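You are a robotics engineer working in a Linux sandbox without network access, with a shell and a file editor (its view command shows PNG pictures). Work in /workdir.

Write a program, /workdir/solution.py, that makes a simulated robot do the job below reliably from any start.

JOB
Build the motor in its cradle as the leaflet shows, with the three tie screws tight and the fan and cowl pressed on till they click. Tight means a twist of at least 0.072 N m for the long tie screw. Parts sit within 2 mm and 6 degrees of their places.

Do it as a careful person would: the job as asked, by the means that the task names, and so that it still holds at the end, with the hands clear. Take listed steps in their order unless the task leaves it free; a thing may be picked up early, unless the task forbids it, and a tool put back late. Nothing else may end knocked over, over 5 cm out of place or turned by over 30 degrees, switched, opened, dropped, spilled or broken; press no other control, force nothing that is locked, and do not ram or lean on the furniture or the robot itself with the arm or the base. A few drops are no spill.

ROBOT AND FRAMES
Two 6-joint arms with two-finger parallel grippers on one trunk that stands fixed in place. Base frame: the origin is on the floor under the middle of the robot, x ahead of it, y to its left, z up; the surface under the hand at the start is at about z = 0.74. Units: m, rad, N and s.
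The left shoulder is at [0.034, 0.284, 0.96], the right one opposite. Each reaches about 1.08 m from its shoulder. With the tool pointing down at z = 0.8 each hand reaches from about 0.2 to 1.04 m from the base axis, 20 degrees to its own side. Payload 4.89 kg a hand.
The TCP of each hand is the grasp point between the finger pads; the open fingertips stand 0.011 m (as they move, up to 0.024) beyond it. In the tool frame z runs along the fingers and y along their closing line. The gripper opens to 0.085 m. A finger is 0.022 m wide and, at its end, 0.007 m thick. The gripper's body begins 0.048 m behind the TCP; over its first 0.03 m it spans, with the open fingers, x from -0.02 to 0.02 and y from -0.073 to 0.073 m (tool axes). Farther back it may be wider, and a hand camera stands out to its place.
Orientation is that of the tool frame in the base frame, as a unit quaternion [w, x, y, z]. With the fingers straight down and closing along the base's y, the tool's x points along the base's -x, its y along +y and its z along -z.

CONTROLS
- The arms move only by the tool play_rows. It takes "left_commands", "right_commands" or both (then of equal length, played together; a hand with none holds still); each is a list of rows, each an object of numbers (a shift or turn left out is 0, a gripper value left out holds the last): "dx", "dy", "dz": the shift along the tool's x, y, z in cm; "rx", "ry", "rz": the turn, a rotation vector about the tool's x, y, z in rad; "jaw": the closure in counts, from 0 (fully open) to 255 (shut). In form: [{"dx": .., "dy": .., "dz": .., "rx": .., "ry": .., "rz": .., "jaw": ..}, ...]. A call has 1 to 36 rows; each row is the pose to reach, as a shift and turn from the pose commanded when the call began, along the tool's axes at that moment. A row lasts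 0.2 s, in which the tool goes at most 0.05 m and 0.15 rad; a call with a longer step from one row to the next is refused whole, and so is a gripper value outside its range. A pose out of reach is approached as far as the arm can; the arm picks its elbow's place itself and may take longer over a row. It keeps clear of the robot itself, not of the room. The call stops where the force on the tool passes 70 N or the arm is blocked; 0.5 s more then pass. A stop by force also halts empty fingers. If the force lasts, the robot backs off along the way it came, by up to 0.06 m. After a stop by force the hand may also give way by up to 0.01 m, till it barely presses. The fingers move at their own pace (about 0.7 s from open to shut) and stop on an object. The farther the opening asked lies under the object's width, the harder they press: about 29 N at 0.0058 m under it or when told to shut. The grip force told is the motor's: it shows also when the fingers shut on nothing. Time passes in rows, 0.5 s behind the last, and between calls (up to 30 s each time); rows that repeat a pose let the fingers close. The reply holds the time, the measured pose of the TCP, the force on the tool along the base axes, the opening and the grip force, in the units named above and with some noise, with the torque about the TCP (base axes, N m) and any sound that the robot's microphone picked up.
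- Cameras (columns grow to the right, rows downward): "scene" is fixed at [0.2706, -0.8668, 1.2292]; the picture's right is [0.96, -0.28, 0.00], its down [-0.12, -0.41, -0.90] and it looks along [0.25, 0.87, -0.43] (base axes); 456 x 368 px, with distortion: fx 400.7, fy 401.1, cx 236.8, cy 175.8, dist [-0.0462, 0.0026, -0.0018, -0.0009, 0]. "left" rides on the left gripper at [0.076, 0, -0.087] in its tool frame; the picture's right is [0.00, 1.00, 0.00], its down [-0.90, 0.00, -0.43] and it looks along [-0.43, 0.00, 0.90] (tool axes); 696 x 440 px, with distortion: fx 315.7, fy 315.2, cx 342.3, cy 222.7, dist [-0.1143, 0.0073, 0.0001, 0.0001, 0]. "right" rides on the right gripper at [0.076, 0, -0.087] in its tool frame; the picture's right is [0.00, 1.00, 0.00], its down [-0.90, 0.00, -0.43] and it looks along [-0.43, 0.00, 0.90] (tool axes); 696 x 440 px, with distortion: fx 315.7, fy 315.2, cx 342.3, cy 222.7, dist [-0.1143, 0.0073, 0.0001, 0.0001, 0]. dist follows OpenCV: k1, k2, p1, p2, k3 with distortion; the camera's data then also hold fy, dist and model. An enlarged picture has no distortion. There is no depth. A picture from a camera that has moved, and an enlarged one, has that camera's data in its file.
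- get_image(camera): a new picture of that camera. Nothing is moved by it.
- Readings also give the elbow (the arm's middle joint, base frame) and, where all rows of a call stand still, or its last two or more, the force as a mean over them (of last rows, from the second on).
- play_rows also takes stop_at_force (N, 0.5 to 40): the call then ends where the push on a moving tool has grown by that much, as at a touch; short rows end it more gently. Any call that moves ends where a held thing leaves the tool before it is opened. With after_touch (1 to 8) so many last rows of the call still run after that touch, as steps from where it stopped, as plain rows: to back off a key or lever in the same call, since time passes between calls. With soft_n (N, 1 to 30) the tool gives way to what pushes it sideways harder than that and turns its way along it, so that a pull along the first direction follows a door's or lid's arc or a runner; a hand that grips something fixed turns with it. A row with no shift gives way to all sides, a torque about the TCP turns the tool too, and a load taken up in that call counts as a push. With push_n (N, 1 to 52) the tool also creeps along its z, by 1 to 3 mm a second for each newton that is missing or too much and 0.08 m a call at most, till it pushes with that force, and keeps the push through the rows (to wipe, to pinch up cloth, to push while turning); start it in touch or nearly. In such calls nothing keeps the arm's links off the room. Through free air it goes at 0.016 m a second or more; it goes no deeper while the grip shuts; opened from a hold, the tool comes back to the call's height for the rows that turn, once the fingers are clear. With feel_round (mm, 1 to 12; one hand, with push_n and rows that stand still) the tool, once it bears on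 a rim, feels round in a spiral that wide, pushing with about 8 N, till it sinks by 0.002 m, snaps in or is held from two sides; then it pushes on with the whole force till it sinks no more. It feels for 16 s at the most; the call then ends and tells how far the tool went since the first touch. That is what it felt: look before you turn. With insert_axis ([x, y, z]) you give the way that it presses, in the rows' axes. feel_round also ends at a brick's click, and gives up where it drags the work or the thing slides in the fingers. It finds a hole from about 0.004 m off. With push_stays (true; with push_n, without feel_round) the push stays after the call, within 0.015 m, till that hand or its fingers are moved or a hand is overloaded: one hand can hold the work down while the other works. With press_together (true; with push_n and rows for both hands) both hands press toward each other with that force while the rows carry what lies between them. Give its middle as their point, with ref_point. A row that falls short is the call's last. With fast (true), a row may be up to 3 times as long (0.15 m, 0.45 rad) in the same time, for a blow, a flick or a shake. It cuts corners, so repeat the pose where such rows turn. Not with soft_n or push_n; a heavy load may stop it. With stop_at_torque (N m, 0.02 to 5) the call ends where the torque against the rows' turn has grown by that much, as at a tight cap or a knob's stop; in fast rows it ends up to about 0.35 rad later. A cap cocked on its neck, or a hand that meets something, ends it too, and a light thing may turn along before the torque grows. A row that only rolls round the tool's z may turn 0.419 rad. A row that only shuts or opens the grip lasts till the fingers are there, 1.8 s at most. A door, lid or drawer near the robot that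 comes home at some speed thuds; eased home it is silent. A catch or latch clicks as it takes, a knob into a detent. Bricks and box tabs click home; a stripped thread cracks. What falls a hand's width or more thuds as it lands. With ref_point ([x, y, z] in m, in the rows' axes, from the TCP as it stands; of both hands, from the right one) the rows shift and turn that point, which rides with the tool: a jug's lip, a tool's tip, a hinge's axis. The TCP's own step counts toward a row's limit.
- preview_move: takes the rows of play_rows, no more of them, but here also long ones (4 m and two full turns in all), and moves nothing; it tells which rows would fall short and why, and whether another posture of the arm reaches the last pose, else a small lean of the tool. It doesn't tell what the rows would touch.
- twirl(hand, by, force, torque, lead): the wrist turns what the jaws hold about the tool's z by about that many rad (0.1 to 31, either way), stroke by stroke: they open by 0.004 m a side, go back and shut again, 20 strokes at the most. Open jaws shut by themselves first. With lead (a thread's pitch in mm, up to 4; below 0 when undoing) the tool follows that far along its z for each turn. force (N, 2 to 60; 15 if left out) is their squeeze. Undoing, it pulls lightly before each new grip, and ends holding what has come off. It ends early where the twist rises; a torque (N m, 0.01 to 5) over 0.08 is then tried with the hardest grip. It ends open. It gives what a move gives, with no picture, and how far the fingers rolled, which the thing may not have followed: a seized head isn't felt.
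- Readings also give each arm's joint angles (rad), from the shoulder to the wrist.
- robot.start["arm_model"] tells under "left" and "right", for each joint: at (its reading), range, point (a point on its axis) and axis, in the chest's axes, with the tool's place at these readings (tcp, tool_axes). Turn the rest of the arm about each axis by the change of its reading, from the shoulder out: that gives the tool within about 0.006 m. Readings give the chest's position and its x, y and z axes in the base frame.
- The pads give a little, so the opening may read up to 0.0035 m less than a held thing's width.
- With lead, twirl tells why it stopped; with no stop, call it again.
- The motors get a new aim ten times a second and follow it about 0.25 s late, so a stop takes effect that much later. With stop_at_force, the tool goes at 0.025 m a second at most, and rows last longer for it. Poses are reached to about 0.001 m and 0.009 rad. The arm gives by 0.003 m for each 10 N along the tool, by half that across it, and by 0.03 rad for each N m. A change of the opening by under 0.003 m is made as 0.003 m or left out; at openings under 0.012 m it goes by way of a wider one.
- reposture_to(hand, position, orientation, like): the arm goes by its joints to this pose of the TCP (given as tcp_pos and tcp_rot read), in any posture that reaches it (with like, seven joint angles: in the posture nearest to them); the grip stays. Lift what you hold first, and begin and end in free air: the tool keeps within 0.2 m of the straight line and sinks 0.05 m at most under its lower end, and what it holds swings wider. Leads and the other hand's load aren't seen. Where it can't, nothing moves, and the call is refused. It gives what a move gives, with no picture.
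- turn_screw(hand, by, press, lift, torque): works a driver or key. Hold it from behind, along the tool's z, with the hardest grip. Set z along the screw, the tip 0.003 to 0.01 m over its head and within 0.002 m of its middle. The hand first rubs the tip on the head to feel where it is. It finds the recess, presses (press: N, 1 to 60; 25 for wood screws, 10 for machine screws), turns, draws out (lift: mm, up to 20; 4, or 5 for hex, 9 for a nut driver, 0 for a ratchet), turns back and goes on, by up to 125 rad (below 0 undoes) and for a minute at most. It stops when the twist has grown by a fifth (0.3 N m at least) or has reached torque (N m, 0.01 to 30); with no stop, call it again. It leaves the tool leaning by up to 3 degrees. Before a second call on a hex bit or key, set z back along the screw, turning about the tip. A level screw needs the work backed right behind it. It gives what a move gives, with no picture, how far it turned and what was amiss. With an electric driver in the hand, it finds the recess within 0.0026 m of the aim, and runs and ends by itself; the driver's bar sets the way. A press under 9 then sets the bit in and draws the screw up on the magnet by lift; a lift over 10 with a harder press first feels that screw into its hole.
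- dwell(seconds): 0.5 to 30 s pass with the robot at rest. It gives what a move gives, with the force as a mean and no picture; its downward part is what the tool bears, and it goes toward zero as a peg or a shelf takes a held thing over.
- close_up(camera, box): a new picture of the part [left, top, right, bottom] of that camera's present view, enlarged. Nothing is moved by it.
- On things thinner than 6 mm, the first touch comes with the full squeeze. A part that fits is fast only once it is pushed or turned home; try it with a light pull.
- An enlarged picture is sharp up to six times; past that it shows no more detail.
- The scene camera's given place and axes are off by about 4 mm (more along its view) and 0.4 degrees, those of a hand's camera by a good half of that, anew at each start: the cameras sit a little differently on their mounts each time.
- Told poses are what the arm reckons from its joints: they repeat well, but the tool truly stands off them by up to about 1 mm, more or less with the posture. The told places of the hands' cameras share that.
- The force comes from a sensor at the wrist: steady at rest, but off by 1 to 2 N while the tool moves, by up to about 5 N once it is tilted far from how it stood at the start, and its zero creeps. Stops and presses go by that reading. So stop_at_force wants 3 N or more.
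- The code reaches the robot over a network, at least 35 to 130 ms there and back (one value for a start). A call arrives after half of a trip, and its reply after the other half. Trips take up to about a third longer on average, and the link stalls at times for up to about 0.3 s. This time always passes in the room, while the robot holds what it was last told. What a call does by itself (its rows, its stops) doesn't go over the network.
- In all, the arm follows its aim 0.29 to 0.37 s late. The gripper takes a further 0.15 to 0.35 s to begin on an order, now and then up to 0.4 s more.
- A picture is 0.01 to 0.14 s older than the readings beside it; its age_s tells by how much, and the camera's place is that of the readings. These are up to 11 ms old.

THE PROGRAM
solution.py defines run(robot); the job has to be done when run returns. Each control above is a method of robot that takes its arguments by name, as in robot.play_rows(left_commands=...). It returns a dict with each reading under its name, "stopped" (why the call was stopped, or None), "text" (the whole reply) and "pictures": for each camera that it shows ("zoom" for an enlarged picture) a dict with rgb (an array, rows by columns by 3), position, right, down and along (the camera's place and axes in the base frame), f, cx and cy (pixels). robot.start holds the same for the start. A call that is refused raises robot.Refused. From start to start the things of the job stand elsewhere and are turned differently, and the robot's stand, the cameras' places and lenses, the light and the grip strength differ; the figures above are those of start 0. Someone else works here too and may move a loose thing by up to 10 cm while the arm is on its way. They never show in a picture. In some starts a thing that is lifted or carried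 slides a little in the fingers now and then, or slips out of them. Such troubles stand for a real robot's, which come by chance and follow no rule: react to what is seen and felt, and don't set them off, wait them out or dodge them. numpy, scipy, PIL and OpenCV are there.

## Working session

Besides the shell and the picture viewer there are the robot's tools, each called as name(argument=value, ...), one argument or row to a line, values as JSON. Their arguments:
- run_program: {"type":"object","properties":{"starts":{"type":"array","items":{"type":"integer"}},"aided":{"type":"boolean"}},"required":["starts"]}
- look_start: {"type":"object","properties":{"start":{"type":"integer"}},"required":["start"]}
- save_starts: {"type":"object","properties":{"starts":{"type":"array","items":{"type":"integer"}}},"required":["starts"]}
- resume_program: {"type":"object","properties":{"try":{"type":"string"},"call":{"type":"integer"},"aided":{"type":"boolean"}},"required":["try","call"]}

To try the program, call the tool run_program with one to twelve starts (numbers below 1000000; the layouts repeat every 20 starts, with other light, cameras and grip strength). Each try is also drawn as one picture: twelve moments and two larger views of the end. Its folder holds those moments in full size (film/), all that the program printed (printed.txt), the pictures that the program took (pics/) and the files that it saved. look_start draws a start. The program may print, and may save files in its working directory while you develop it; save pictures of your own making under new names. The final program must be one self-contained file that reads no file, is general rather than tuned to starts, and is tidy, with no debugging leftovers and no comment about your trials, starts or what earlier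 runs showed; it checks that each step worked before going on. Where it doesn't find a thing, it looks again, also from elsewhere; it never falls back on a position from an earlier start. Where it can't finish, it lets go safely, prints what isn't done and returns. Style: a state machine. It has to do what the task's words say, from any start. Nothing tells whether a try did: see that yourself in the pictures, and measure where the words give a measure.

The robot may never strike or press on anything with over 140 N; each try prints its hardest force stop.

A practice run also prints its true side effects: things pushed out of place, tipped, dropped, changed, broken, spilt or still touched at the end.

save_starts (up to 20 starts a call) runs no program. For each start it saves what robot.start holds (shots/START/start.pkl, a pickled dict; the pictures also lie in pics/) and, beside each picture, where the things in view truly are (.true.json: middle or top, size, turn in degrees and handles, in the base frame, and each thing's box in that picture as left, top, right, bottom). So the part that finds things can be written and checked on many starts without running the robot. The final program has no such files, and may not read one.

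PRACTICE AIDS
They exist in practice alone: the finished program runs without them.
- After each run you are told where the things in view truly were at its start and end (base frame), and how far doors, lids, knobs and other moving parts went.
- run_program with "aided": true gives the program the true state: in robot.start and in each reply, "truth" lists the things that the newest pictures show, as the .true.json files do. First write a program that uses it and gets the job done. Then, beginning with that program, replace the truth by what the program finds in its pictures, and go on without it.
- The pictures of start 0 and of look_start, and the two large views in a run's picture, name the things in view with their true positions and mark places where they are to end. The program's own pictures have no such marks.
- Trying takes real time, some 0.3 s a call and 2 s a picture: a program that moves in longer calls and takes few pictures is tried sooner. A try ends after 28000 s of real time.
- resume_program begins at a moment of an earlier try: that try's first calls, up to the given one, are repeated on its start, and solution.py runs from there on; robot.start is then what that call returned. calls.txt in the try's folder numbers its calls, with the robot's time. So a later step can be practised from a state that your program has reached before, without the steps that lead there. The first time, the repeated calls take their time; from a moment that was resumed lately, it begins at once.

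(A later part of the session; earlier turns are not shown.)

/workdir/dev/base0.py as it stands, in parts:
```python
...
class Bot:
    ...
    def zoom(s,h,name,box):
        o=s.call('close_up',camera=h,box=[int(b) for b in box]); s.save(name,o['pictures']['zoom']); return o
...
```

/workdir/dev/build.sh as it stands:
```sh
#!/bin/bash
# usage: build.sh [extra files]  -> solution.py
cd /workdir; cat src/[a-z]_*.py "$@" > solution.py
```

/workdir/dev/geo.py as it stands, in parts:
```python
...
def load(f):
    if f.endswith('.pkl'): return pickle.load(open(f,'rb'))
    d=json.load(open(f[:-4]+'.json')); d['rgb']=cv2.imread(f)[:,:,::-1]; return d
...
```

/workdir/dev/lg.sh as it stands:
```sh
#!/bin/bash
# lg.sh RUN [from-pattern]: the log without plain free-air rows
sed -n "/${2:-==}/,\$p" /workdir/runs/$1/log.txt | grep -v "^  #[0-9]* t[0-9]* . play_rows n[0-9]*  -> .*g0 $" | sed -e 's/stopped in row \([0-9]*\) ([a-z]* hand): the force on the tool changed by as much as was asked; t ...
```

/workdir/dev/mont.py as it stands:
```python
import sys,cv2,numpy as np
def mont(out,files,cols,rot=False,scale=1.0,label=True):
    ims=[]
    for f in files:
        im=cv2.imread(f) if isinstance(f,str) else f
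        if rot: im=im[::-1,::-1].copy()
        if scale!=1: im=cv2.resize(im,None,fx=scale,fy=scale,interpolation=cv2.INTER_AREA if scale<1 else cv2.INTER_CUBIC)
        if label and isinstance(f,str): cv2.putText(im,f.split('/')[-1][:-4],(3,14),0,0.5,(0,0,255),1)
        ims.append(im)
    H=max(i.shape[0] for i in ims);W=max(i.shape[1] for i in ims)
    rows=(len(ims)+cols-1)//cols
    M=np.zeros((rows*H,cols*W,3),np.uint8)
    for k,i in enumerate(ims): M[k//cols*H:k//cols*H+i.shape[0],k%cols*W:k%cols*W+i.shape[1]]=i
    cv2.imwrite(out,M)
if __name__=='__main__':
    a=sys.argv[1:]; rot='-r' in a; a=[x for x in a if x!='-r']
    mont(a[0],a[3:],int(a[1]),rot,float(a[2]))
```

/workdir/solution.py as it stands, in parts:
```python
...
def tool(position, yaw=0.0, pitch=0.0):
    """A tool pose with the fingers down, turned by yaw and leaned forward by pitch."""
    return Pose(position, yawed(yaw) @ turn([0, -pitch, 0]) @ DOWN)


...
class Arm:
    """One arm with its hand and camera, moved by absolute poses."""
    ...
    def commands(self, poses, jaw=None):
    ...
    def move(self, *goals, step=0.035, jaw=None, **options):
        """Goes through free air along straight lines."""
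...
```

resume_program(
  try="018_start0",
  call=228,
  aided=true,
)

```text
start 0: the program ran to its end; ended at 428 s after 16 calls; force stops 0; side effects: mo driver is still touched; picture: runs/020_start0/film.png
truly, at the start (base frame, m): round motor flange middle [0.356, 0.097, 0.752], turned -95.0 degrees; small sealed bearing middle [0.336, 0.321, 0.744], turned -122.0 degrees; small sealed bearing middle [0.413, 0.394, 0.744], turned -104.0 degrees; finned motor stator middle [0.567, 0.148, 0.773], turned -80.0 degrees; motor rotor middle [0.495, 0.315, 0.81], turned -90.0 degrees; motor end shield middle [0.358, -0.033, 0.759], turned -105.0 degrees; rubber shaft seal middle [0.423, -0.266, 0.744], turned -88.0 degrees; long tie screw middle [0.525, -0.127, 0.776], turned -90.0 degrees; long tie screw middle [0.525, -0.165, 0.776], turned -90.0 degrees; long tie screw middle [0.525, -0.203, 0.776], turned -90.0 degrees; cooling fan middle [0.38, -0.164, 0.746], turned -120.0 degrees; fan cowl middle [0.363, -0.362, 0.76], turned -114.0 degrees; cross screwdriver middle [0.518, -0.295, 0.845], turned 102.0 degrees; masking tape middle [0.805, -0.335, 0.752], turned -84.0 degrees; marker pen middle [0.805, -0.505, 0.749], turned -25.0 degrees; leaflet middle [0.784, 0.003, 0.873], turned -85.0 degrees
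truly, at the end (base frame, m): round motor flange middle [0.455, 0.025, 0.783], turned -90.0 degrees; finned motor stator middle [0.455, 0.025, 0.814], turned -80.0 degrees; motor rotor middle [0.455, 0.025, 0.82], turned -90.0 degrees; motor end shield middle [0.461, 0.025, 0.846], turned -90.0 degrees; rubber shaft seal middle [0.423, -0.266, 0.744], turned -88.0 degrees; long tie screw middle [0.493, 0.025, 0.828], turned -45.0 degrees; long tie screw middle [0.436, 0.058, 0.828], turned -105.0 degrees; long tie screw middle [0.436, -0.008, 0.828], turned -29.0 degrees; cooling fan middle [0.38, -0.164, 0.746], turned -120.0 degrees; fan cowl middle [0.363, -0.362, 0.76], turned -114.0 degrees; cross screwdriver middle [0.494, 0.029, 0.97], turned 98.0 degrees; leaflet middle [0.784, 0.003, 0.873], turned -85.0 degrees
n.py", line 1131, in run
    b.run()
    ~~~~~^^
  File "solution.py", line 817, in run
    state = state()
  File "solution.py", line 1152, in test
    r=b.robot.turn_screw(hand=arm.side,by=60,press=10,torque=tq); arm.take(r); arm.aim=arm.pose
  File "solution.py", line 1057, in call
    try: rep = getattr(s.r, name)(**k)
               ~~~~~~~~~~~~~~~~~~^^^^^
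           ~~~~~~~~~~~~^^
Refused: null is not a number from 0 to 20

calls 244 t 428.0 todo ['screwdriver', 'seal', 'fan', 'cowl']
```

```bash
cd /workdir; dev/lg.sh 020_start0 | head -40; ls runs/020_start0/pics; python3 dev/mont.py v/a.png 3 0.6 runs/020_start0/m00*.jpg $(ls runs/020_start0/pics/*zoom.png | tail -3)
```

```text
== choose screwdriver  (call 228, t 0)
  preview every row is in reach
== locate screwdriver  (call 229, t 0)
   fit m001 screwdriver score 0.70 at (518.3 -298.8 3.1) yaw 4.7 tilt (0.3 0.0) moved [-2.71  4.91  0.24] dyaw 4.8 measure
   fit m002 screwdriver score 0.61 at (518.8 -298.8 3.2) yaw 5.0 tilt (0.2 -0.0) moved [ 0.42 -0.01  0.13] dyaw 0.3 measure
== grip screwdriver  (call 233, t 412)
  #235 t417 r n13 sf6 -> (518.9 -299.0 185.8) h5.0 lean(0.2 -0.1) F[-0.6, 0.0, 0.0] w44.0 g0 
  #236 t419 r n1  -> (518.9 -298.9 186.0) h5.0 lean(0.2 -0.1) F[-0.5, 0.1, -0.1] w29.9 g29 
  #237 t422 r n10  -> (518.4 -298.9 270.3) h5.0 lean(0.2 -0.1) F[-0.3, -0.2, -1.5] w29.9 g29 
    hold [  0.84   0.45 182.78] (-0.5 -0.2)
  #238 t423 r n1  -> (518.4 -298.9 270.2) h5.0 lean(0.2 -0.1) F[-0.2, -0.4, -1.2] w29.9 g29 
   fit m003 screwdriver score 0.51 at (518.5 -298.2 87.9) yaw 4.7 tilt (0.2 -0.0) moved [0.26 0.65 0.49] dyaw -0.3 check_hold
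  #241 t426 r n14  -> (495.4 24.4 319.6) h0.2 lean(0.1 0.0) F[-0.7, -0.5, -1.5] w29.9 g28 
  #243 t428 r n4  -> (495.3 24.2 310.8) h0.2 lean(0.1 0.0) F[-0.4, -0.5, -0.8] w29.9 g28 
  #244 turn_screw REFUSED null is not a number from 0 to 20
Traceback (most recent call last):
  File "solution.py", line 1131, in run
    b.run()
    ~~~~~^^
  File "solution.py", line 817, in run
    state = state()
  File "solution.py", line 1152, in test
    r=b.robot.turn_screw(hand=arm.side,by=60,press=10,torque=tq); arm.take(r); arm.aim=arm.pose
  File "solution.py", line 1057, in call
    try: rep = getattr(s.r, name)(**k)
               ~~~~~~~~~~~~~~~~~~^^^^^
Refused: null is not a number from 0 to 20

270_zoom.json
270_zoom.png
273_zoom.json
273_zoom.png
275_zoom.json
275_zoom.png
281_zoom.json
281_zoom.png
282_zoom.json
282_zoom.png
284_zoom.json
284_zoom.png
```

View /workdir/v/a.png

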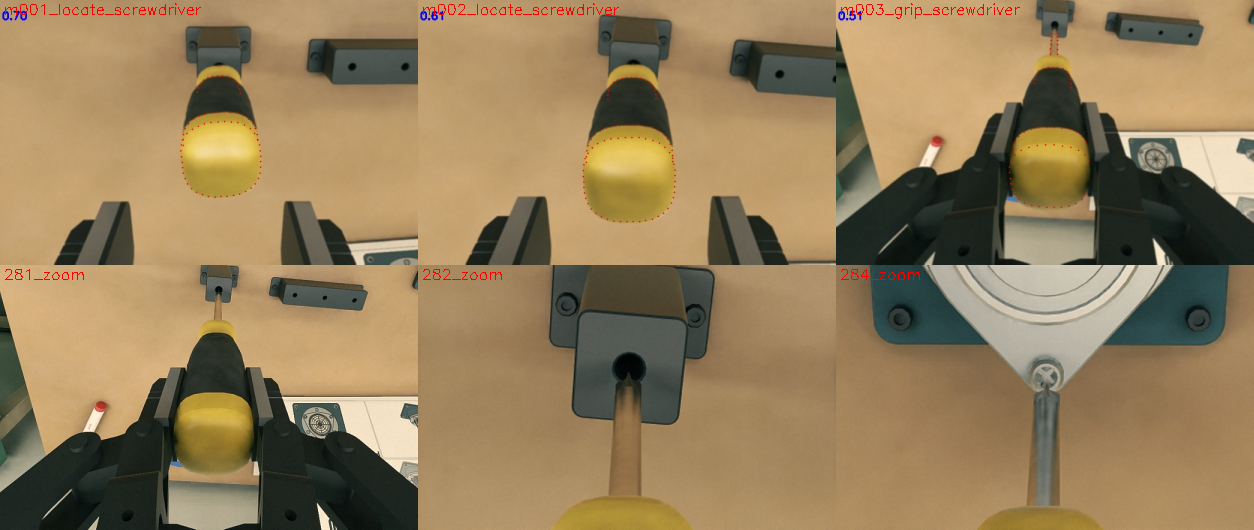

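```bash
cd /workdir; sed -i 's/press=10,torque=tq/press=10,lift=4,torque=tq/' dev/cfg.py; dev/build.sh dev/log.py dev/cfg.py
```

```text
(no output)
```

resume_program(
  try="018_start0",
  call=228,
  aided=true,
)

```text
start 0: the program ran to its end; ended at 913 s after 62 calls; force stops 0; side effects: mo seal is still touched; picture: runs/021_start0/film.png
truly, at the start (base frame, m): round motor flange middle [0.356, 0.097, 0.752], turned -95.0 degrees; small sealed bearing middle [0.336, 0.321, 0.744], turned -122.0 degrees; small sealed bearing middle [0.413, 0.394, 0.744], turned -104.0 degrees; finned motor stator middle [0.567, 0.148, 0.773], turned -80.0 degrees; motor rotor middle [0.495, 0.315, 0.81], turned -90.0 degrees; motor end shield middle [0.358, -0.033, 0.759], turned -105.0 degrees; rubber shaft seal middle [0.423, -0.266, 0.744], turned -88.0 degrees; long tie screw middle [0.525, -0.127, 0.776], turned -90.0 degrees; long tie screw middle [0.525, -0.165, 0.776], turned -90.0 degrees; long tie screw middle [0.525, -0.203, 0.776], turned -90.0 degrees; cooling fan middle [0.38, -0.164, 0.746], turned -120.0 degrees; fan cowl middle [0.363, -0.362, 0.76], turned -114.0 degrees; cross screwdriver middle [0.518, -0.295, 0.845], turned 102.0 degrees; masking tape middle [0.805, -0.335, 0.752], turned -84.0 degrees; marker pen middle [0.805, -0.505, 0.749], turned -25.0 degrees; leaflet middle [0.784, 0.003, 0.873], turned -85.0 degrees
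truly, at the end (base frame, m): round motor flange middle [0.455, 0.025, 0.783], turned -90.0 degrees; finned motor stator middle [0.455, 0.025, 0.814], turned -80.0 degrees; motor rotor middle [0.455, 0.025, 0.82], turned -90.0 degrees; motor end shield middle [0.462, 0.025, 0.845], turned -90.0 degrees; rubber shaft seal middle [0.455, 0.025, 0.899], turned -87.0 degrees; long tie screw middle [0.493, 0.025, 0.823], turned 7.0 degrees; long tie screw middle [0.436, 0.058, 0.823], turned 16.0 degrees; long tie screw middle [0.436, -0.008, 0.823], turned 98.0 degrees; cooling fan middle [0.38, -0.164, 0.746], turned -120.0 degrees; fan cowl middle [0.363, -0.362, 0.76], turned -114.0 degrees; leaflet middle [0.784, 0.003, 0.873], turned -85.0 degrees; cross screwdriver middle [0.648, -0.253, 0.755], turned -108.0 degrees
Traceback (most recent call last):
  File "solution.py", line 1131, in run
    b.run()
    ~~~~~^^
  File "solution.py", line 817, in run
    state = state()
  File "solution.py", line 1101, in g
    r = f(self, *a, **k)
  File "solution.py", line 997, in carry
    raise Trouble("the " + step.shape.name + " doesn't show in the fingers")
<run_path>.Trouble: the seal doesn't show in the fingers

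calls 290 t 912.4 todo ['seal', 'fan', 'cowl']
```

```bash
cd /workdir; dev/lg.sh 021_start0 "#243" 900 | head -70
```

```text
  #243 t427 r n4  -> (496.5 23.8 310.0) h-0.3 lean(0.1 -0.1) F[-0.5, -0.2, -1.0] w29.9 g23 
  #244 t482 r turn_screw n0 {'by': 60, 'press': 10, 'lift': 4, 'torque': 0.1} -> (493.0 24.7 304.7) h-98.5 lean(-0.5 -1.3) F[-0.7, -0.3, -1.2] w29.9 g23 turned: 11.449
KEYS ['stopped', 'text', 'time_s', 'chest position', 'chest axes', 'turned', 'truth', 'pictures']
  #245 t532 r turn_screw n0 {'by': 60, 'press': 10, 'lift': 4, 'torque': 0.1} -> (493.1 22.5 303.5) h-99.1 lean(-0.5 -1.3) F[-0.3, -0.2, -1.1] w29.6 g28 turned: 16.04
  #246 t583 r turn_screw n0 {'by': 60, 'press': 10, 'lift': 4, 'torque': 0.1} -> (492.4 23.9 302.1) h-83.4 lean(0.0 -1.7) F[0.0, -0.7, -1.5] w29.6 g28 turned: 16.93
  #247 t584 r n2  -> (492.7 23.7 321.8) h-83.4 lean(-0.1 -0.1) F[-0.7, -0.4, -1.0] w29.6 g28 
  #248 t588 r n14  -> (495.8 23.8 329.5) h0.1 lean(0.1 0.0) F[-0.2, -0.3, -0.7] w29.6 g29 
   fit m004 tie screw score 0.41 at (493.0 24.8 49.8) yaw 45.3 tilt (0.1 0.3) moved [-2.06 -0.32 -3.29] dyaw 0.0 measure
   fit m005 screwdriver score 0.48 at (492.5 25.0 147.5) yaw 2.1 tilt (1.1 -0.3) moved [-2.81 -0.15  0.13] dyaw 2.9 check_hold
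  #251 t590 r n5  -> (440.3 56.6 319.1) h0.2 lean(0.0 0.0) F[-0.2, -0.2, -0.5] w29.6 g28 
  #253 t591 r n4  -> (441.4 56.3 310.6) h0.2 lean(0.1 0.0) F[-0.5, -0.4, -0.9] w29.6 g29 
  #254 t655 r turn_screw n0 {'by': 60, 'press': 10, 'lift': 4, 'torque': 0.15} -> (436.2 57.3 304.8) h-91.1 lean(-0.3 -2.3) F[-0.4, -0.3, -1.1] w29.6 g29 turned: 17.244
KEYS ['stopped', 'text', 'time_s', 'chest position', 'chest axes', 'turned', 'truth', 'pictures']
  #255 t710 r turn_screw n0 {'by': 60, 'press': 10, 'lift': 4, 'torque': 0.15} -> (436.9 57.7 302.0) h-71.1 lean(0.2 -2.8) F[-0.4, -0.3, -0.9] w29.6 g28 turned: 15.917
  #256 t730 r turn_screw n0 {'by': 60, 'press': 10, 'lift': 4, 'torque': 0.15} -> (437.0 58.4 296.0) h101.9 lean(-0.3 2.6) F[-0.2, -0.7, 0.6] w29.6 g28 turned: 3.246 | stopped: the twist has grown
  #257 t731 r n2  -> (436.8 57.2 316.7) h101.9 lean(0.1 0.2) F[-0.5, 0.1, -1.0] w29.6 g29 
  #258 t735 r n16  -> (441.4 57.3 329.2) h0.1 lean(-0.1 -0.2) F[-0.7, -0.6, -1.0] w29.6 g28 
   fit m006 tie screw score 0.45 at (436.0 58.0 50.4) yaw -14.2 tilt (-0.0 0.1) moved [-1.39  0.46 -3.92] dyaw -0.0 measure
   fit m007 screwdriver score 0.46 at (435.0 58.2 147.7) yaw 3.3 tilt (2.0 -0.2) moved [-2.44  0.36  0.47] dyaw 1.2 check_hold
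  #261 t737 r n5  -> (443.6 -8.9 319.2) h0.2 lean(-0.1 -0.2) F[-0.6, -0.3, -0.8] w29.6 g28 
  #263 t738 r n4  -> (443.3 -9.6 309.9) h0.2 lean(-0.0 0.3) F[-0.7, -0.2, -0.8] w29.6 g28 
  #264 t796 r turn_screw n0 {'by': 60, 'press': 10, 'lift': 4, 'torque': 0.12} -> (436.6 -10.0 304.1) h-101.9 lean(-1.0 -2.6) F[-0.3, -0.3, -1.1] w29.6 g29 turned: 11.606
KEYS ['stopped', 'text', 'time_s', 'chest position', 'chest axes', 'turned', 'truth', 'pictures']
  #265 t855 r turn_screw n0 {'by': 60, 'press': 10, 'lift': 4, 'torque': 0.12} -> (434.8 -9.4 302.2) h-111.5 lean(-1.3 -2.7) F[-0.2, -0.6, -1.5] w29.2 g28 turned: 17.977
  #266 t879 r turn_screw n0 {'by': 60, 'press': 10, 'lift': 4, 'torque': 0.12} -> (435.5 -8.6 296.3) h-89.5 lean(-0.1 -3.6) F[0.2, -0.5, 0.1] w29.2 g28 turned: 8.151 | stopped: the twist has grown
  #267 t880 r n2  -> (436.0 -9.4 315.6) h-89.5 lean(0.1 0.1) F[-0.2, -0.5, -0.7] w29.2 g28 
  #268 t884 r n15  -> (442.4 -10.3 329.2) h-0.1 lean(0.2 0.1) F[-0.4, -0.8, -0.5] w29.2 g28 
   fit m008 tie screw score 0.38 at (436.0 -7.8 53.8) yaw 60.6 tilt (-0.1 -0.1) moved [-1.05 -0.19 -0.59] dyaw -0.0 measure
   fit m009 screwdriver score 0.47 at (434.1 -8.6 148.3) yaw 5.7 tilt (2.5 -0.4) moved [-2.97 -0.25  0.61] dyaw 2.6 check_hold
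  #271 t888 r n13  -> (518.9 -299.1 271.3) h5.0 lean(0.2 -0.1) F[-0.5, -0.3, -0.5] w29.2 g28 
  #273 t890 r n30 sf8 -> (519.2 -299.0 256.8) h5.0 lean(0.3 -0.1) F[-0.2, -0.5, 1.2] w29.2 g28 STOP8
== choose seal  (call 275, t 893)
  preview every row is in reach
== locate seal  (call 276, t 893)
   fit m010 seal score 0.84 at (423.9 -266.4 0.9) yaw 0.0 tilt (0.0 -0.0) moved [-0.18  3.38  0.06] dyaw 0.0 measure
   fit m011 seal score 0.68 at (424.0 -266.2 0.9) yaw 0.0 tilt (0.1 -0.0) moved [ 0.07  0.12 -0.01] dyaw 0.0 measure
== grip seal  (call 280, t 899)
  #282 t902 r n6 sf6 -> (424.6 -267.1 26.8) h-0.0 lean(-0.1 0.0) F[-0.4, -0.6, -0.1] w34.3 g0 
  #284 t905 r n1  -> (423.9 -265.7 26.8) h-0.0 lean(-0.1 0.0) F[-0.3, -0.6, -0.2] w16.3 g29 
  #285 t906 r n3  -> (424.1 -265.7 36.6) h-0.0 lean(-0.1 0.0) F[-0.3, -0.2, -0.2] w16.3 g28 
    hold [-0.16  0.   25.9 ] (0.1 -0.0)
== carry seal  (call 285, t 906)
   fit m012 seal score 0.23 at (424.7 -265.0 10.7) yaw 0.0 tilt (0.1 -0.0) moved [0.51 0.75 0.04] dyaw -0.0 check_hold
  #287 t910 r n16  -> (505.4 25.0 197.6) h-0.0 lean(-0.1 0.0) F[-0.1, -0.6, -0.5] w16.3 g28 
   fit m013 rotor score 0.71 at (456.0 24.7 16.4) yaw 0.2 tilt (0.0 -0.0) moved [-0.04 -0.45  0.02] dyaw 0.0 measure
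  #289 t912 r n5  -> (455.7 24.6 180.2) h-0.0 lean(-0.1 0.0) F[-0.4, -0.3, 0.2] w16.3 g29 
   fit m014 seal score 0.19 at (456.6 26.2 154.3) yaw 0.0 tilt (0.0 -0.0) moved [0.81 1.57 0.03] dyaw 0.0 check_hold
Traceback (most recent call last):
  File "solution.py", line 1131, in run
    b.run()
    ~~~~~^^
  File "solution.py", line 817, in run
    state = state()
  File "solution.py", line 1101, in g
    r = f(self, *a, **k)
  File "solution.py", line 997, in carry
    raise Trouble("the " + step.shape.name + " doesn't show in the fingers")
<run_path>.Trouble: the seal doesn't show in the fingers
```

View /workdir/runs/021_start0/film.png

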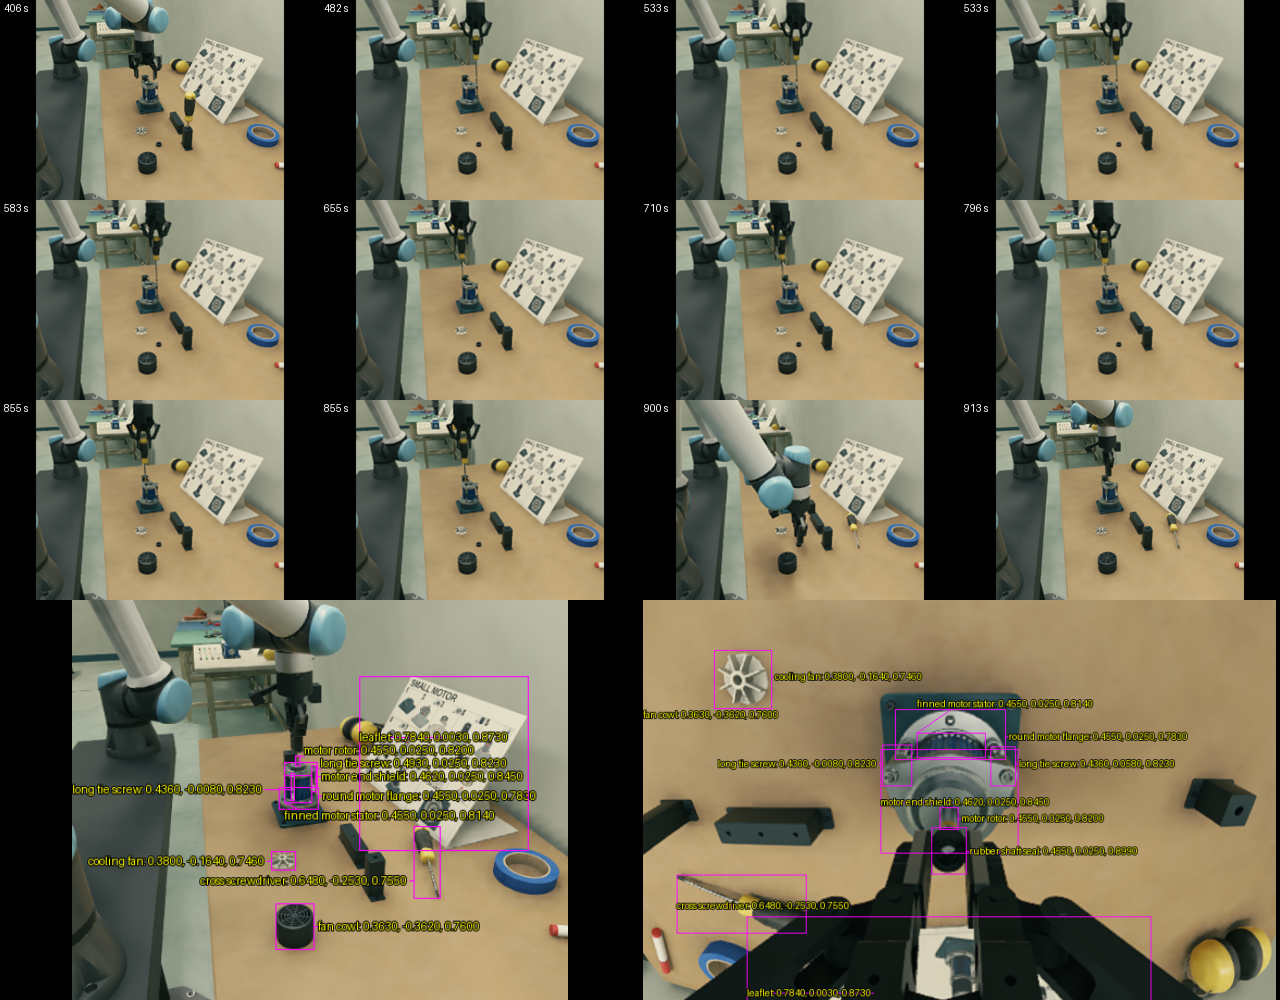

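```bash
cd /workdir; grep -E "turn_screw|#27[2-5]" runs/021_start0/log.txt | cut -c1-260 | sed 's/{.*}//'; python3 dev/mont.py v/a.png 3 0.62 runs/021_start0/m004*.jpg runs/021_start0/m008*.jpg runs/021_start0/m009*.jpg runs/021_start0/m011*.jpg runs/021_start0/m012*.jpg runs/021_start0/m014*.jpg
```

```text
  #244 t482 r turn_screw n0  -> (493.0 24.7 304.7) h-98.5 lean(-0.5 -1.3) F[-0.7, -0.3, -1.2] M[0.05, -0.1, -0.02] w29.9 g23 turned: 11.449
  #245 t532 r turn_screw n0  -> (493.1 22.5 303.5) h-99.1 lean(-0.5 -1.3) F[-0.3, -0.2, -1.1] M[0.03, -0.05, -0.03] w29.6 g28 turned: 16.04
  #246 t583 r turn_screw n0  -> (492.4 23.9 302.1) h-83.4 lean(0.0 -1.7) F[0.0, -0.7, -1.5] M[0.11, 0.01, -0.02] w29.6 g28 turned: 16.93
  #254 t655 r turn_screw n0  -> (436.2 57.3 304.8) h-91.1 lean(-0.3 -2.3) F[-0.4, -0.3, -1.1] M[0.03, -0.06, -0.02] w29.6 g29 turned: 17.244
  #255 t710 r turn_screw n0  -> (436.9 57.7 302.0) h-71.1 lean(0.2 -2.8) F[-0.4, -0.3, -0.9] M[0.05, -0.06, -0.01] w29.6 g28 turned: 15.917
  #256 t730 r turn_screw n0  -> (437.0 58.4 296.0) h101.9 lean(-0.3 2.6) F[-0.2, -0.7, 0.6] M[0.11, -0.06, -0.01] w29.6 g28 turned: 3.246 | stopped: the twist has grown
  #264 t796 r turn_screw n0  -> (436.6 -10.0 304.1) h-101.9 lean(-1.0 -2.6) F[-0.3, -0.3, -1.1] M[0.04, -0.04, -0.03] w29.6 g29 turned: 11.606
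  #265 t855 r turn_screw n0  -> (434.8 -9.4 302.2) h-111.5 lean(-1.3 -2.7) F[-0.2, -0.6, -1.5] M[0.09, -0.02, -0.01] w29.2 g28 turned: 17.977
  #266 t879 r turn_screw n0  -> (435.5 -8.6 296.3) h-89.5 lean(-0.1 -3.6) F[0.2, -0.5, 0.1] M[0.11, -0.04, -0.01] w29.2 g28 turned: 8.151 | stopped: the twist has grown
  #273 t890 r play_rows n30  -> (519.2 -299.0 256.8) h5.0 lean(0.3 -0.1) F[-0.2, -0.5, 1.2] M[0.07, -0.04, 0.01] w29.2 g28 stopped in row 8 (right hand): the force on the tool changed by as much as was asked; the commanded pose now lies on 
  #274 t892 r play_rows n1  -> (519.1 -299.0 256.8) h5.0 lean(0.3 -0.1) F[-0.3, -0.4, 0.2] M[0.06, -0.06, 0.0] w49.6 g0 
  #275 t893 r play_rows n4  -> (519.1 -298.9 326.8) h5.0 lean(0.3 -0.1) F[-0.4, -0.5, -0.2] M[0.06, -0.07, -0.01] w49.6 g0 
```

View /workdir/v/a.png

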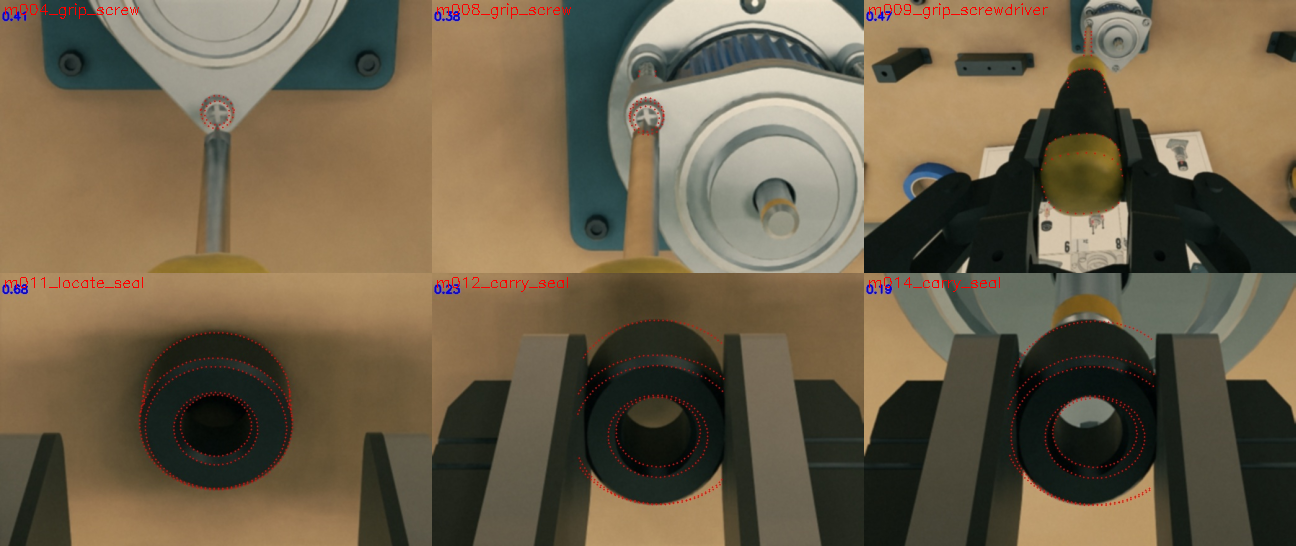

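```bash
cd /workdir; ls runs/021_start0/pics/*.png | tr '\n' ' '; python3 - <<'E'
import cv2,glob,numpy as np
fs=sorted(glob.glob('runs/021_start0/pics/*zoom.png'))
import json
ims=[]
for f in fs:
    d=json.load(open(f[:-4]+'.json'))
    if d['position'][2]>1.085 and d['f']>1500:
        im=cv2.imread(f)[60:330,250:450]; im=cv2.resize(im,None,fx=1.5,fy=1.5,interpolation=cv2.INTER_CUBIC); cv2.putText(im,f[-12:-9],(3,20),0,.6,(0,0,255),1); ims.append(im); print(f,d['position'],d['f'])
while len(ims)%4: ims.append(ims[0]*0)
cv2.imwrite('v/a.png',np.vstack([np.hstack(ims[i:i+4]) for i in range(0,len(ims),4)]))
E
```

```text
runs/021_start0/pics/270_zoom.png runs/021_start0/pics/273_zoom.png runs/021_start0/pics/275_zoom.png runs/021_start0/pics/281_zoom.png runs/021_start0/pics/282_zoom.png runs/021_start0/pics/284_zoom.png runs/021_start0/pics/294_zoom.png runs/021_start0/pics/295_zoom.png runs/021_start0/pics/297_zoom.png runs/021_start0/pics/306_zoom.png runs/021_start0/pics/307_zoom.png runs/021_start0/pics/309_zoom.png runs/021_start0/pics/318_zoom.png runs/021_start0/pics/319_zoom.png runs/021_start0/pics/321_zoom.png runs/021_start0/pics/327_zoom.png runs/021_start0/pics/329_zoom.png runs/021_start0/pics/336_zoom.png runs/021_start0/pics/338_zoom.png runs/021_start0/pics/340_zoom.png runs/021_start0/pics/282_zoom.png [0.4433, -0.3057, 1.0975] 1869.1
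runs/021_start0/pics/284_zoom.png [0.4202, 0.0253, 1.1465] 1866.6
runs/021_start0/pics/294_zoom.png [0.4203, 0.0239, 1.1573] 1841.4
runs/021_start0/pics/297_zoom.png [0.365, 0.0569, 1.1468] 1865.2
runs/021_start0/pics/306_zoom.png [0.3663, 0.0578, 1.1571] 1861.2
runs/021_start0/pics/309_zoom.png [0.3687, -0.0084, 1.1473] 1861.2
runs/021_start0/pics/318_zoom.png [0.3669, -0.0098, 1.1568] 1861.2
runs/021_start0/pics/321_zoom.png [0.4435, -0.3054, 1.0989] 1866.6
```

View /workdir/v/a.png

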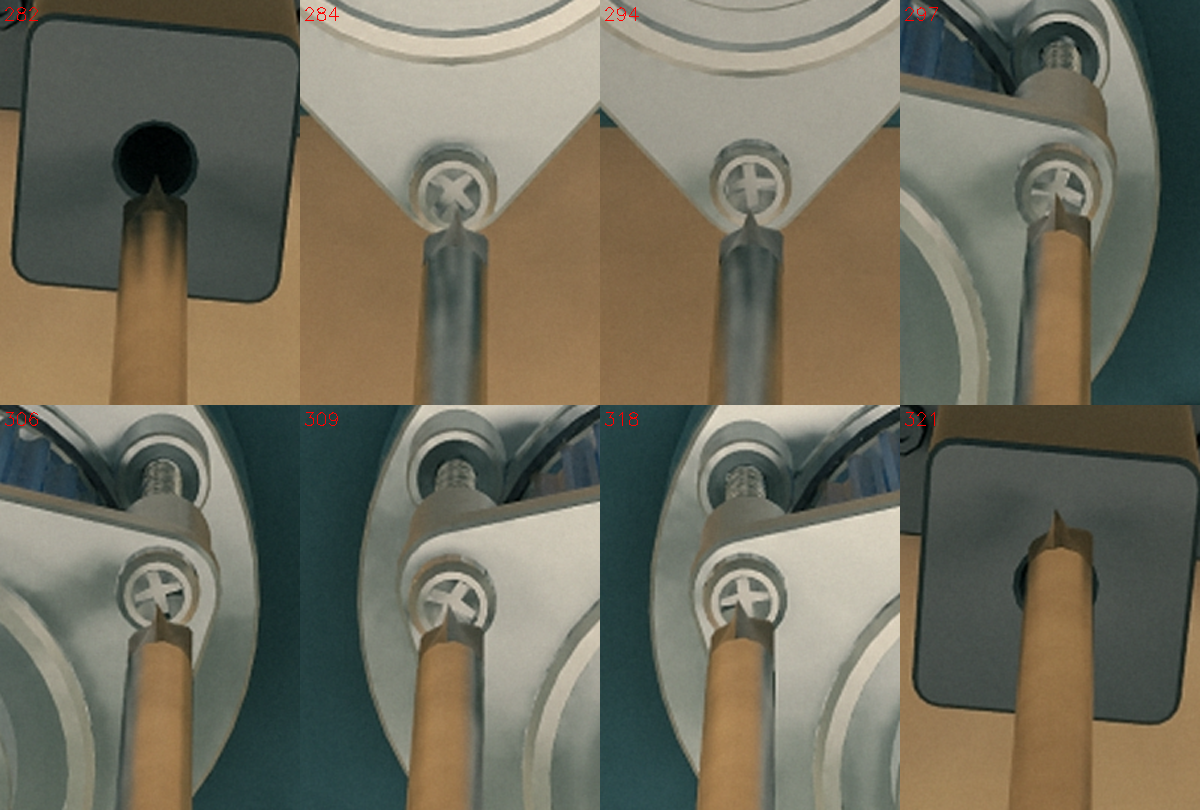

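```bash
cd /workdir; grep -h -i "short" runs/01[0-3]*/log.txt runs/01[0-3]*/printed.txt 2>/dev/null | cut -c1-330 | sort | uniq -c | sort -rn | head -12; python3 - <<'E'
import json,glob,numpy as np
for s in range(20):
    T={}
    for f in glob.glob('shots/%d/pics/*.true.json'%s):
        d=json.load(open(f)); d=d if isinstance(d,list) else d['things']
        for t in d: T[(t['name'],tuple(t['centre'][:2]))]=1
    sc=json.load(open('shots/%d/pics/000_scene.json'%s))
    print(s,np.round(sc['position'],2),[(n.split()[-1],c,round(float(np.hypot(c[0]-.06,abs(c[1])-.42)),3)) for n,c in T if np.hypot(c[0]-.06,abs(c[1])-.42)<.285])
E
```

```text
      3   preview left hand would fall short: row 2 (row 2: the arm would meet the robot's body; short by 0.061 m and 0.0 rad; no clear posture reaches the last pose from here; it does with the tool turned by [-0.122, 0.227, 0.0] rad about the base axes)
      2   preview left hand would fall short: row 2 (row 2: the arm would meet the robot's body; short by 0.061 m and 0.0 rad; no clear posture reaches the last pose from here; it does with the tool turned by [-0.07, 0.244, 0.0] rad about the base axes)
      1   preview right hand would fall short: row 1, 2 (row 1: the arm would meet the other arm; short by 0.054 m and 0.0 rad; no clear posture reaches the last pose from here; it does with the tool turned by [0.262, 0.0, 0.0] rad about the base axes)
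      1   preview left hand would fall short: row 2 (row 2: the arm would meet the robot's body; short by 0.065 m and 0.0 rad; another posture of the arm reaches the last pose)
      1   preview left hand would fall short: row 2 (row 2: the arm would meet the robot's body; short by 0.061 m and 0.0 rad; no clear posture reaches the last pose from here; it does with the tool turned by [0.0, 0.262, 0.0] rad about the base axes)
      1   preview left hand would fall short: row 2 (row 2: the arm would meet the robot's body; short by 0.061 m and 0.0 rad; no clear posture reaches the last pose from here; it does with the tool turned by [0.0, -0.262, 0.0] rad about the base axes)
      1   preview left hand would fall short: row 2 (row 2: the arm would meet the robot's body; short by 0.061 m and 0.0 rad; no clear posture reaches the last pose from here; it does with the tool turned by [-0.262, 0.0, 0.0] rad about the base axes)
      1   preview left hand would fall short: row 2 (row 2: the arm would meet the robot's body; short by 0.061 m and 0.0 rad; no clear posture reaches the last pose from here; it does with the tool turned by [-0.244, -0.07, 0.0] rad about the base axes)
      1   preview left hand would fall short: row 2 (row 2: the arm would meet the robot's body; short by 0.061 m and 0.0 rad; no clear posture reaches the last pose from here; it does with the tool turned by [-0.227, -0.122, 0.0] rad about the base axes)
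      1   preview left hand would fall short: row 2 (row 2: the arm would meet the robot's body; short by 0.061 m and 0.0 rad; no clear posture reaches the last pose from here; it does with the tool turned by [-0.192, 0.192, 0.0] rad about the base axes)
      1   preview left hand would fall short: row 2 (row 2: the arm would meet the robot's body; short by 0.061 m and 0.0 rad; no clear posture reaches the last pose from here; it does with the tool turned by [-0.192, -0.192, 0.0] rad about the base axes)
      1   preview left hand would fall short: row 2 (row 2: the arm would meet the robot's body; short by 0.061 m and 0.0 rad; no clear posture reaches the last pose from here; it does with the tool turned by [-0.14, -0.227, 0.0] rad about the base axes)
0 [ 0.27 -0.87  1.23] []
1 [ 0.31 -0.86  1.16] [('bearing', (0.305, 0.277), 0.284), ('bearing', (0.29, 0.336), 0.245), ('cowl', (0.313, -0.338), 0.266)]
2 [0.21 0.82 1.06] [('bearing', (0.279, 0.293), 0.253)]
3 [0.25 0.91 1.08] [('bearing', (0.321, 0.335), 0.274), ('bearing', (0.293, 0.397), 0.234)]
4 [0.17 0.89 1.17] [('bearing', (0.276, 0.345), 0.229), ('seal', (0.284, -0.246), 0.284)]
5 [0.08 0.92 1.1 ] [('cowl', (0.297, -0.338), 0.251)]
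6 [-0.01 -0.71  1.29] [('bearing', (0.285, 0.296), 0.257)]
7 [ 0.13 -0.81  1.16] []
8 [0.12 0.88 1.1 ] [('cowl', (0.284, -0.322), 0.244)]
9 [ 0.05 -0.83  1.11] [('bearing', (0.309, 0.353), 0.258)]
10 [0.28 0.87 1.09] [('bearing', (0.339, 0.378), 0.282)]
11 [0.32 0.84 1.11] []
12 [0.18 0.88 1.06] []
13 [-0.03 -1.09  1.4 ] [('bearing', (0.294, 0.362), 0.241), ('cowl', (0.326, -0.375), 0.27)]
14 [0.1  0.72 1.27] [('bearing', (0.296, 0.306), 0.262)]
15 [0.1  0.79 1.17] [('bearing', (0.315, 0.359), 0.262)]
16 [0.32 0.83 1.17] [('bearing', (0.302, 0.347), 0.253), ('cowl', (0.333, -0.34), 0.284)]
17 [ 0.29 -0.87  1.2 ] [('bearing', (0.273, 0.337), 0.229), ('cowl', (0.332, -0.368), 0.277)]
18 [ 0.1  -1.21  1.24] []
19 [ 0.03 -0.79  1.14] []
```

```bash
cd /workdir; cp dev/cfg.py dev/cfg_driver.py; cat > dev/x3.py <<'E'
def run(robot):
    arms={s:Arm(robot,s) for s in ('left','right')}
    L,R=arms['left'],arms['right']
    R.move(tool([0.42,-0.1,1.12]))
    for park in [(0.38,0.58,1.12),(0.3,0.66,1.15),(0.2,0.72,1.15),(0.08,0.76,1.15),(0.45,0.7,1.2),(0.62,0.62,1.25),(0.3,0.8,1.2)]:
        ok=L.move(tool(park)); out=[]
        for x in (0.22,0.27,0.32):
            row=''
            for y in (0.28,0.36,0.44,0.52):
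                t=robot.preview_move(**R.commands([tool([x,y,0.97]),tool([x,y,0.765])]))['text']
                row+='.' if 'fall short' not in t else 'A' if 'other arm' in t else 'B' if 'body' in t else '?'
            out.append(row)
        print(park,ok,out)
E
cat src/[a-d]_*.py dev/x3.py > solution.py
```

```text
(no output)
```

run_program(
  starts=[4],
  aided=true,
)

```text
start 4: the program ran to its end; ended at 24 s after 92 calls; force stops 0; side effects: none; picture: runs/022_start4/film.png
truly, at the start (base frame, m): round motor flange middle [0.33, 0.197, 0.752], turned -76.0 degrees; small sealed bearing middle [0.276, 0.345, 0.744], turned -69.0 degrees; small sealed bearing middle [0.481, 0.429, 0.744], turned -52.0 degrees; finned motor stator middle [0.592, 0.099, 0.773], turned -116.0 degrees; motor rotor middle [0.495, 0.315, 0.81], turned -90.0 degrees; motor end shield middle [0.428, -0.11, 0.759], turned -91.0 degrees; rubber shaft seal middle [0.284, -0.246, 0.744], turned -97.0 degrees; long tie screw middle [0.525, -0.127, 0.776], turned -90.0 degrees; long tie screw middle [0.525, -0.165, 0.776], turned -90.0 degrees; long tie screw middle [0.525, -0.203, 0.776], turned -90.0 degrees; cooling fan middle [0.39, -0.203, 0.746], turned -123.0 degrees; fan cowl middle [0.379, -0.336, 0.76], turned -96.0 degrees; cross screwdriver middle [0.518, -0.295, 0.845], turned 101.0 degrees; leaflet middle [0.759, 0.033, 0.873], turned -94.0 degrees; masking tape middle [0.805, -0.335, 0.752], turned -84.0 degrees; ear defenders middle [0.805, 0.475, 0.781], turned -75.0 degrees
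truly, at the end (base frame, m): round motor flange middle [0.33, 0.197, 0.752], turned -76.0 degrees; small sealed bearing middle [0.276, 0.345, 0.744], turned -69.0 degrees; small sealed bearing middle [0.481, 0.429, 0.744], turned -52.0 degrees; finned motor stator middle [0.592, 0.099, 0.773], turned -116.0 degrees; motor rotor middle [0.495, 0.315, 0.81], turned -90.0 degrees; motor end shield middle [0.428, -0.11, 0.759], turned -91.0 degrees; rubber shaft seal middle [0.284, -0.246, 0.744], turned -97.0 degrees; long tie screw middle [0.525, -0.127, 0.776], turned -90.0 degrees; long tie screw middle [0.525, -0.165, 0.776], turned -90.0 degrees; long tie screw middle [0.525, -0.203, 0.776], turned -90.0 degrees; cooling fan middle [0.39, -0.203, 0.746], turned -123.0 degrees; fan cowl middle [0.379, -0.336, 0.76], turned -96.0 degrees; cross screwdriver middle [0.518, -0.295, 0.845], turned 101.0 degrees
(0.38, 0.58, 1.12) True ['AAA?', 'AAA?', 'AA??']
(0.3, 0.66, 1.15) True ['AAAA', 'AAAA', 'AA??']
(0.2, 0.72, 1.15) True ['AAAA', 'AAAA', 'AAAA']
(0.08, 0.76, 1.15) True ['AAAA', 'AAAA', 'AAAA']
(0.45, 0.7, 1.2) True ['AAAA', 'AAAA', 'AA??']
(0.62, 0.62, 1.25) True ['AAAA', 'AAAA', 'A.AA']
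(0.3, 0.8, 1.2) True ['AAAA', 'AAAA', '.AA?']
```

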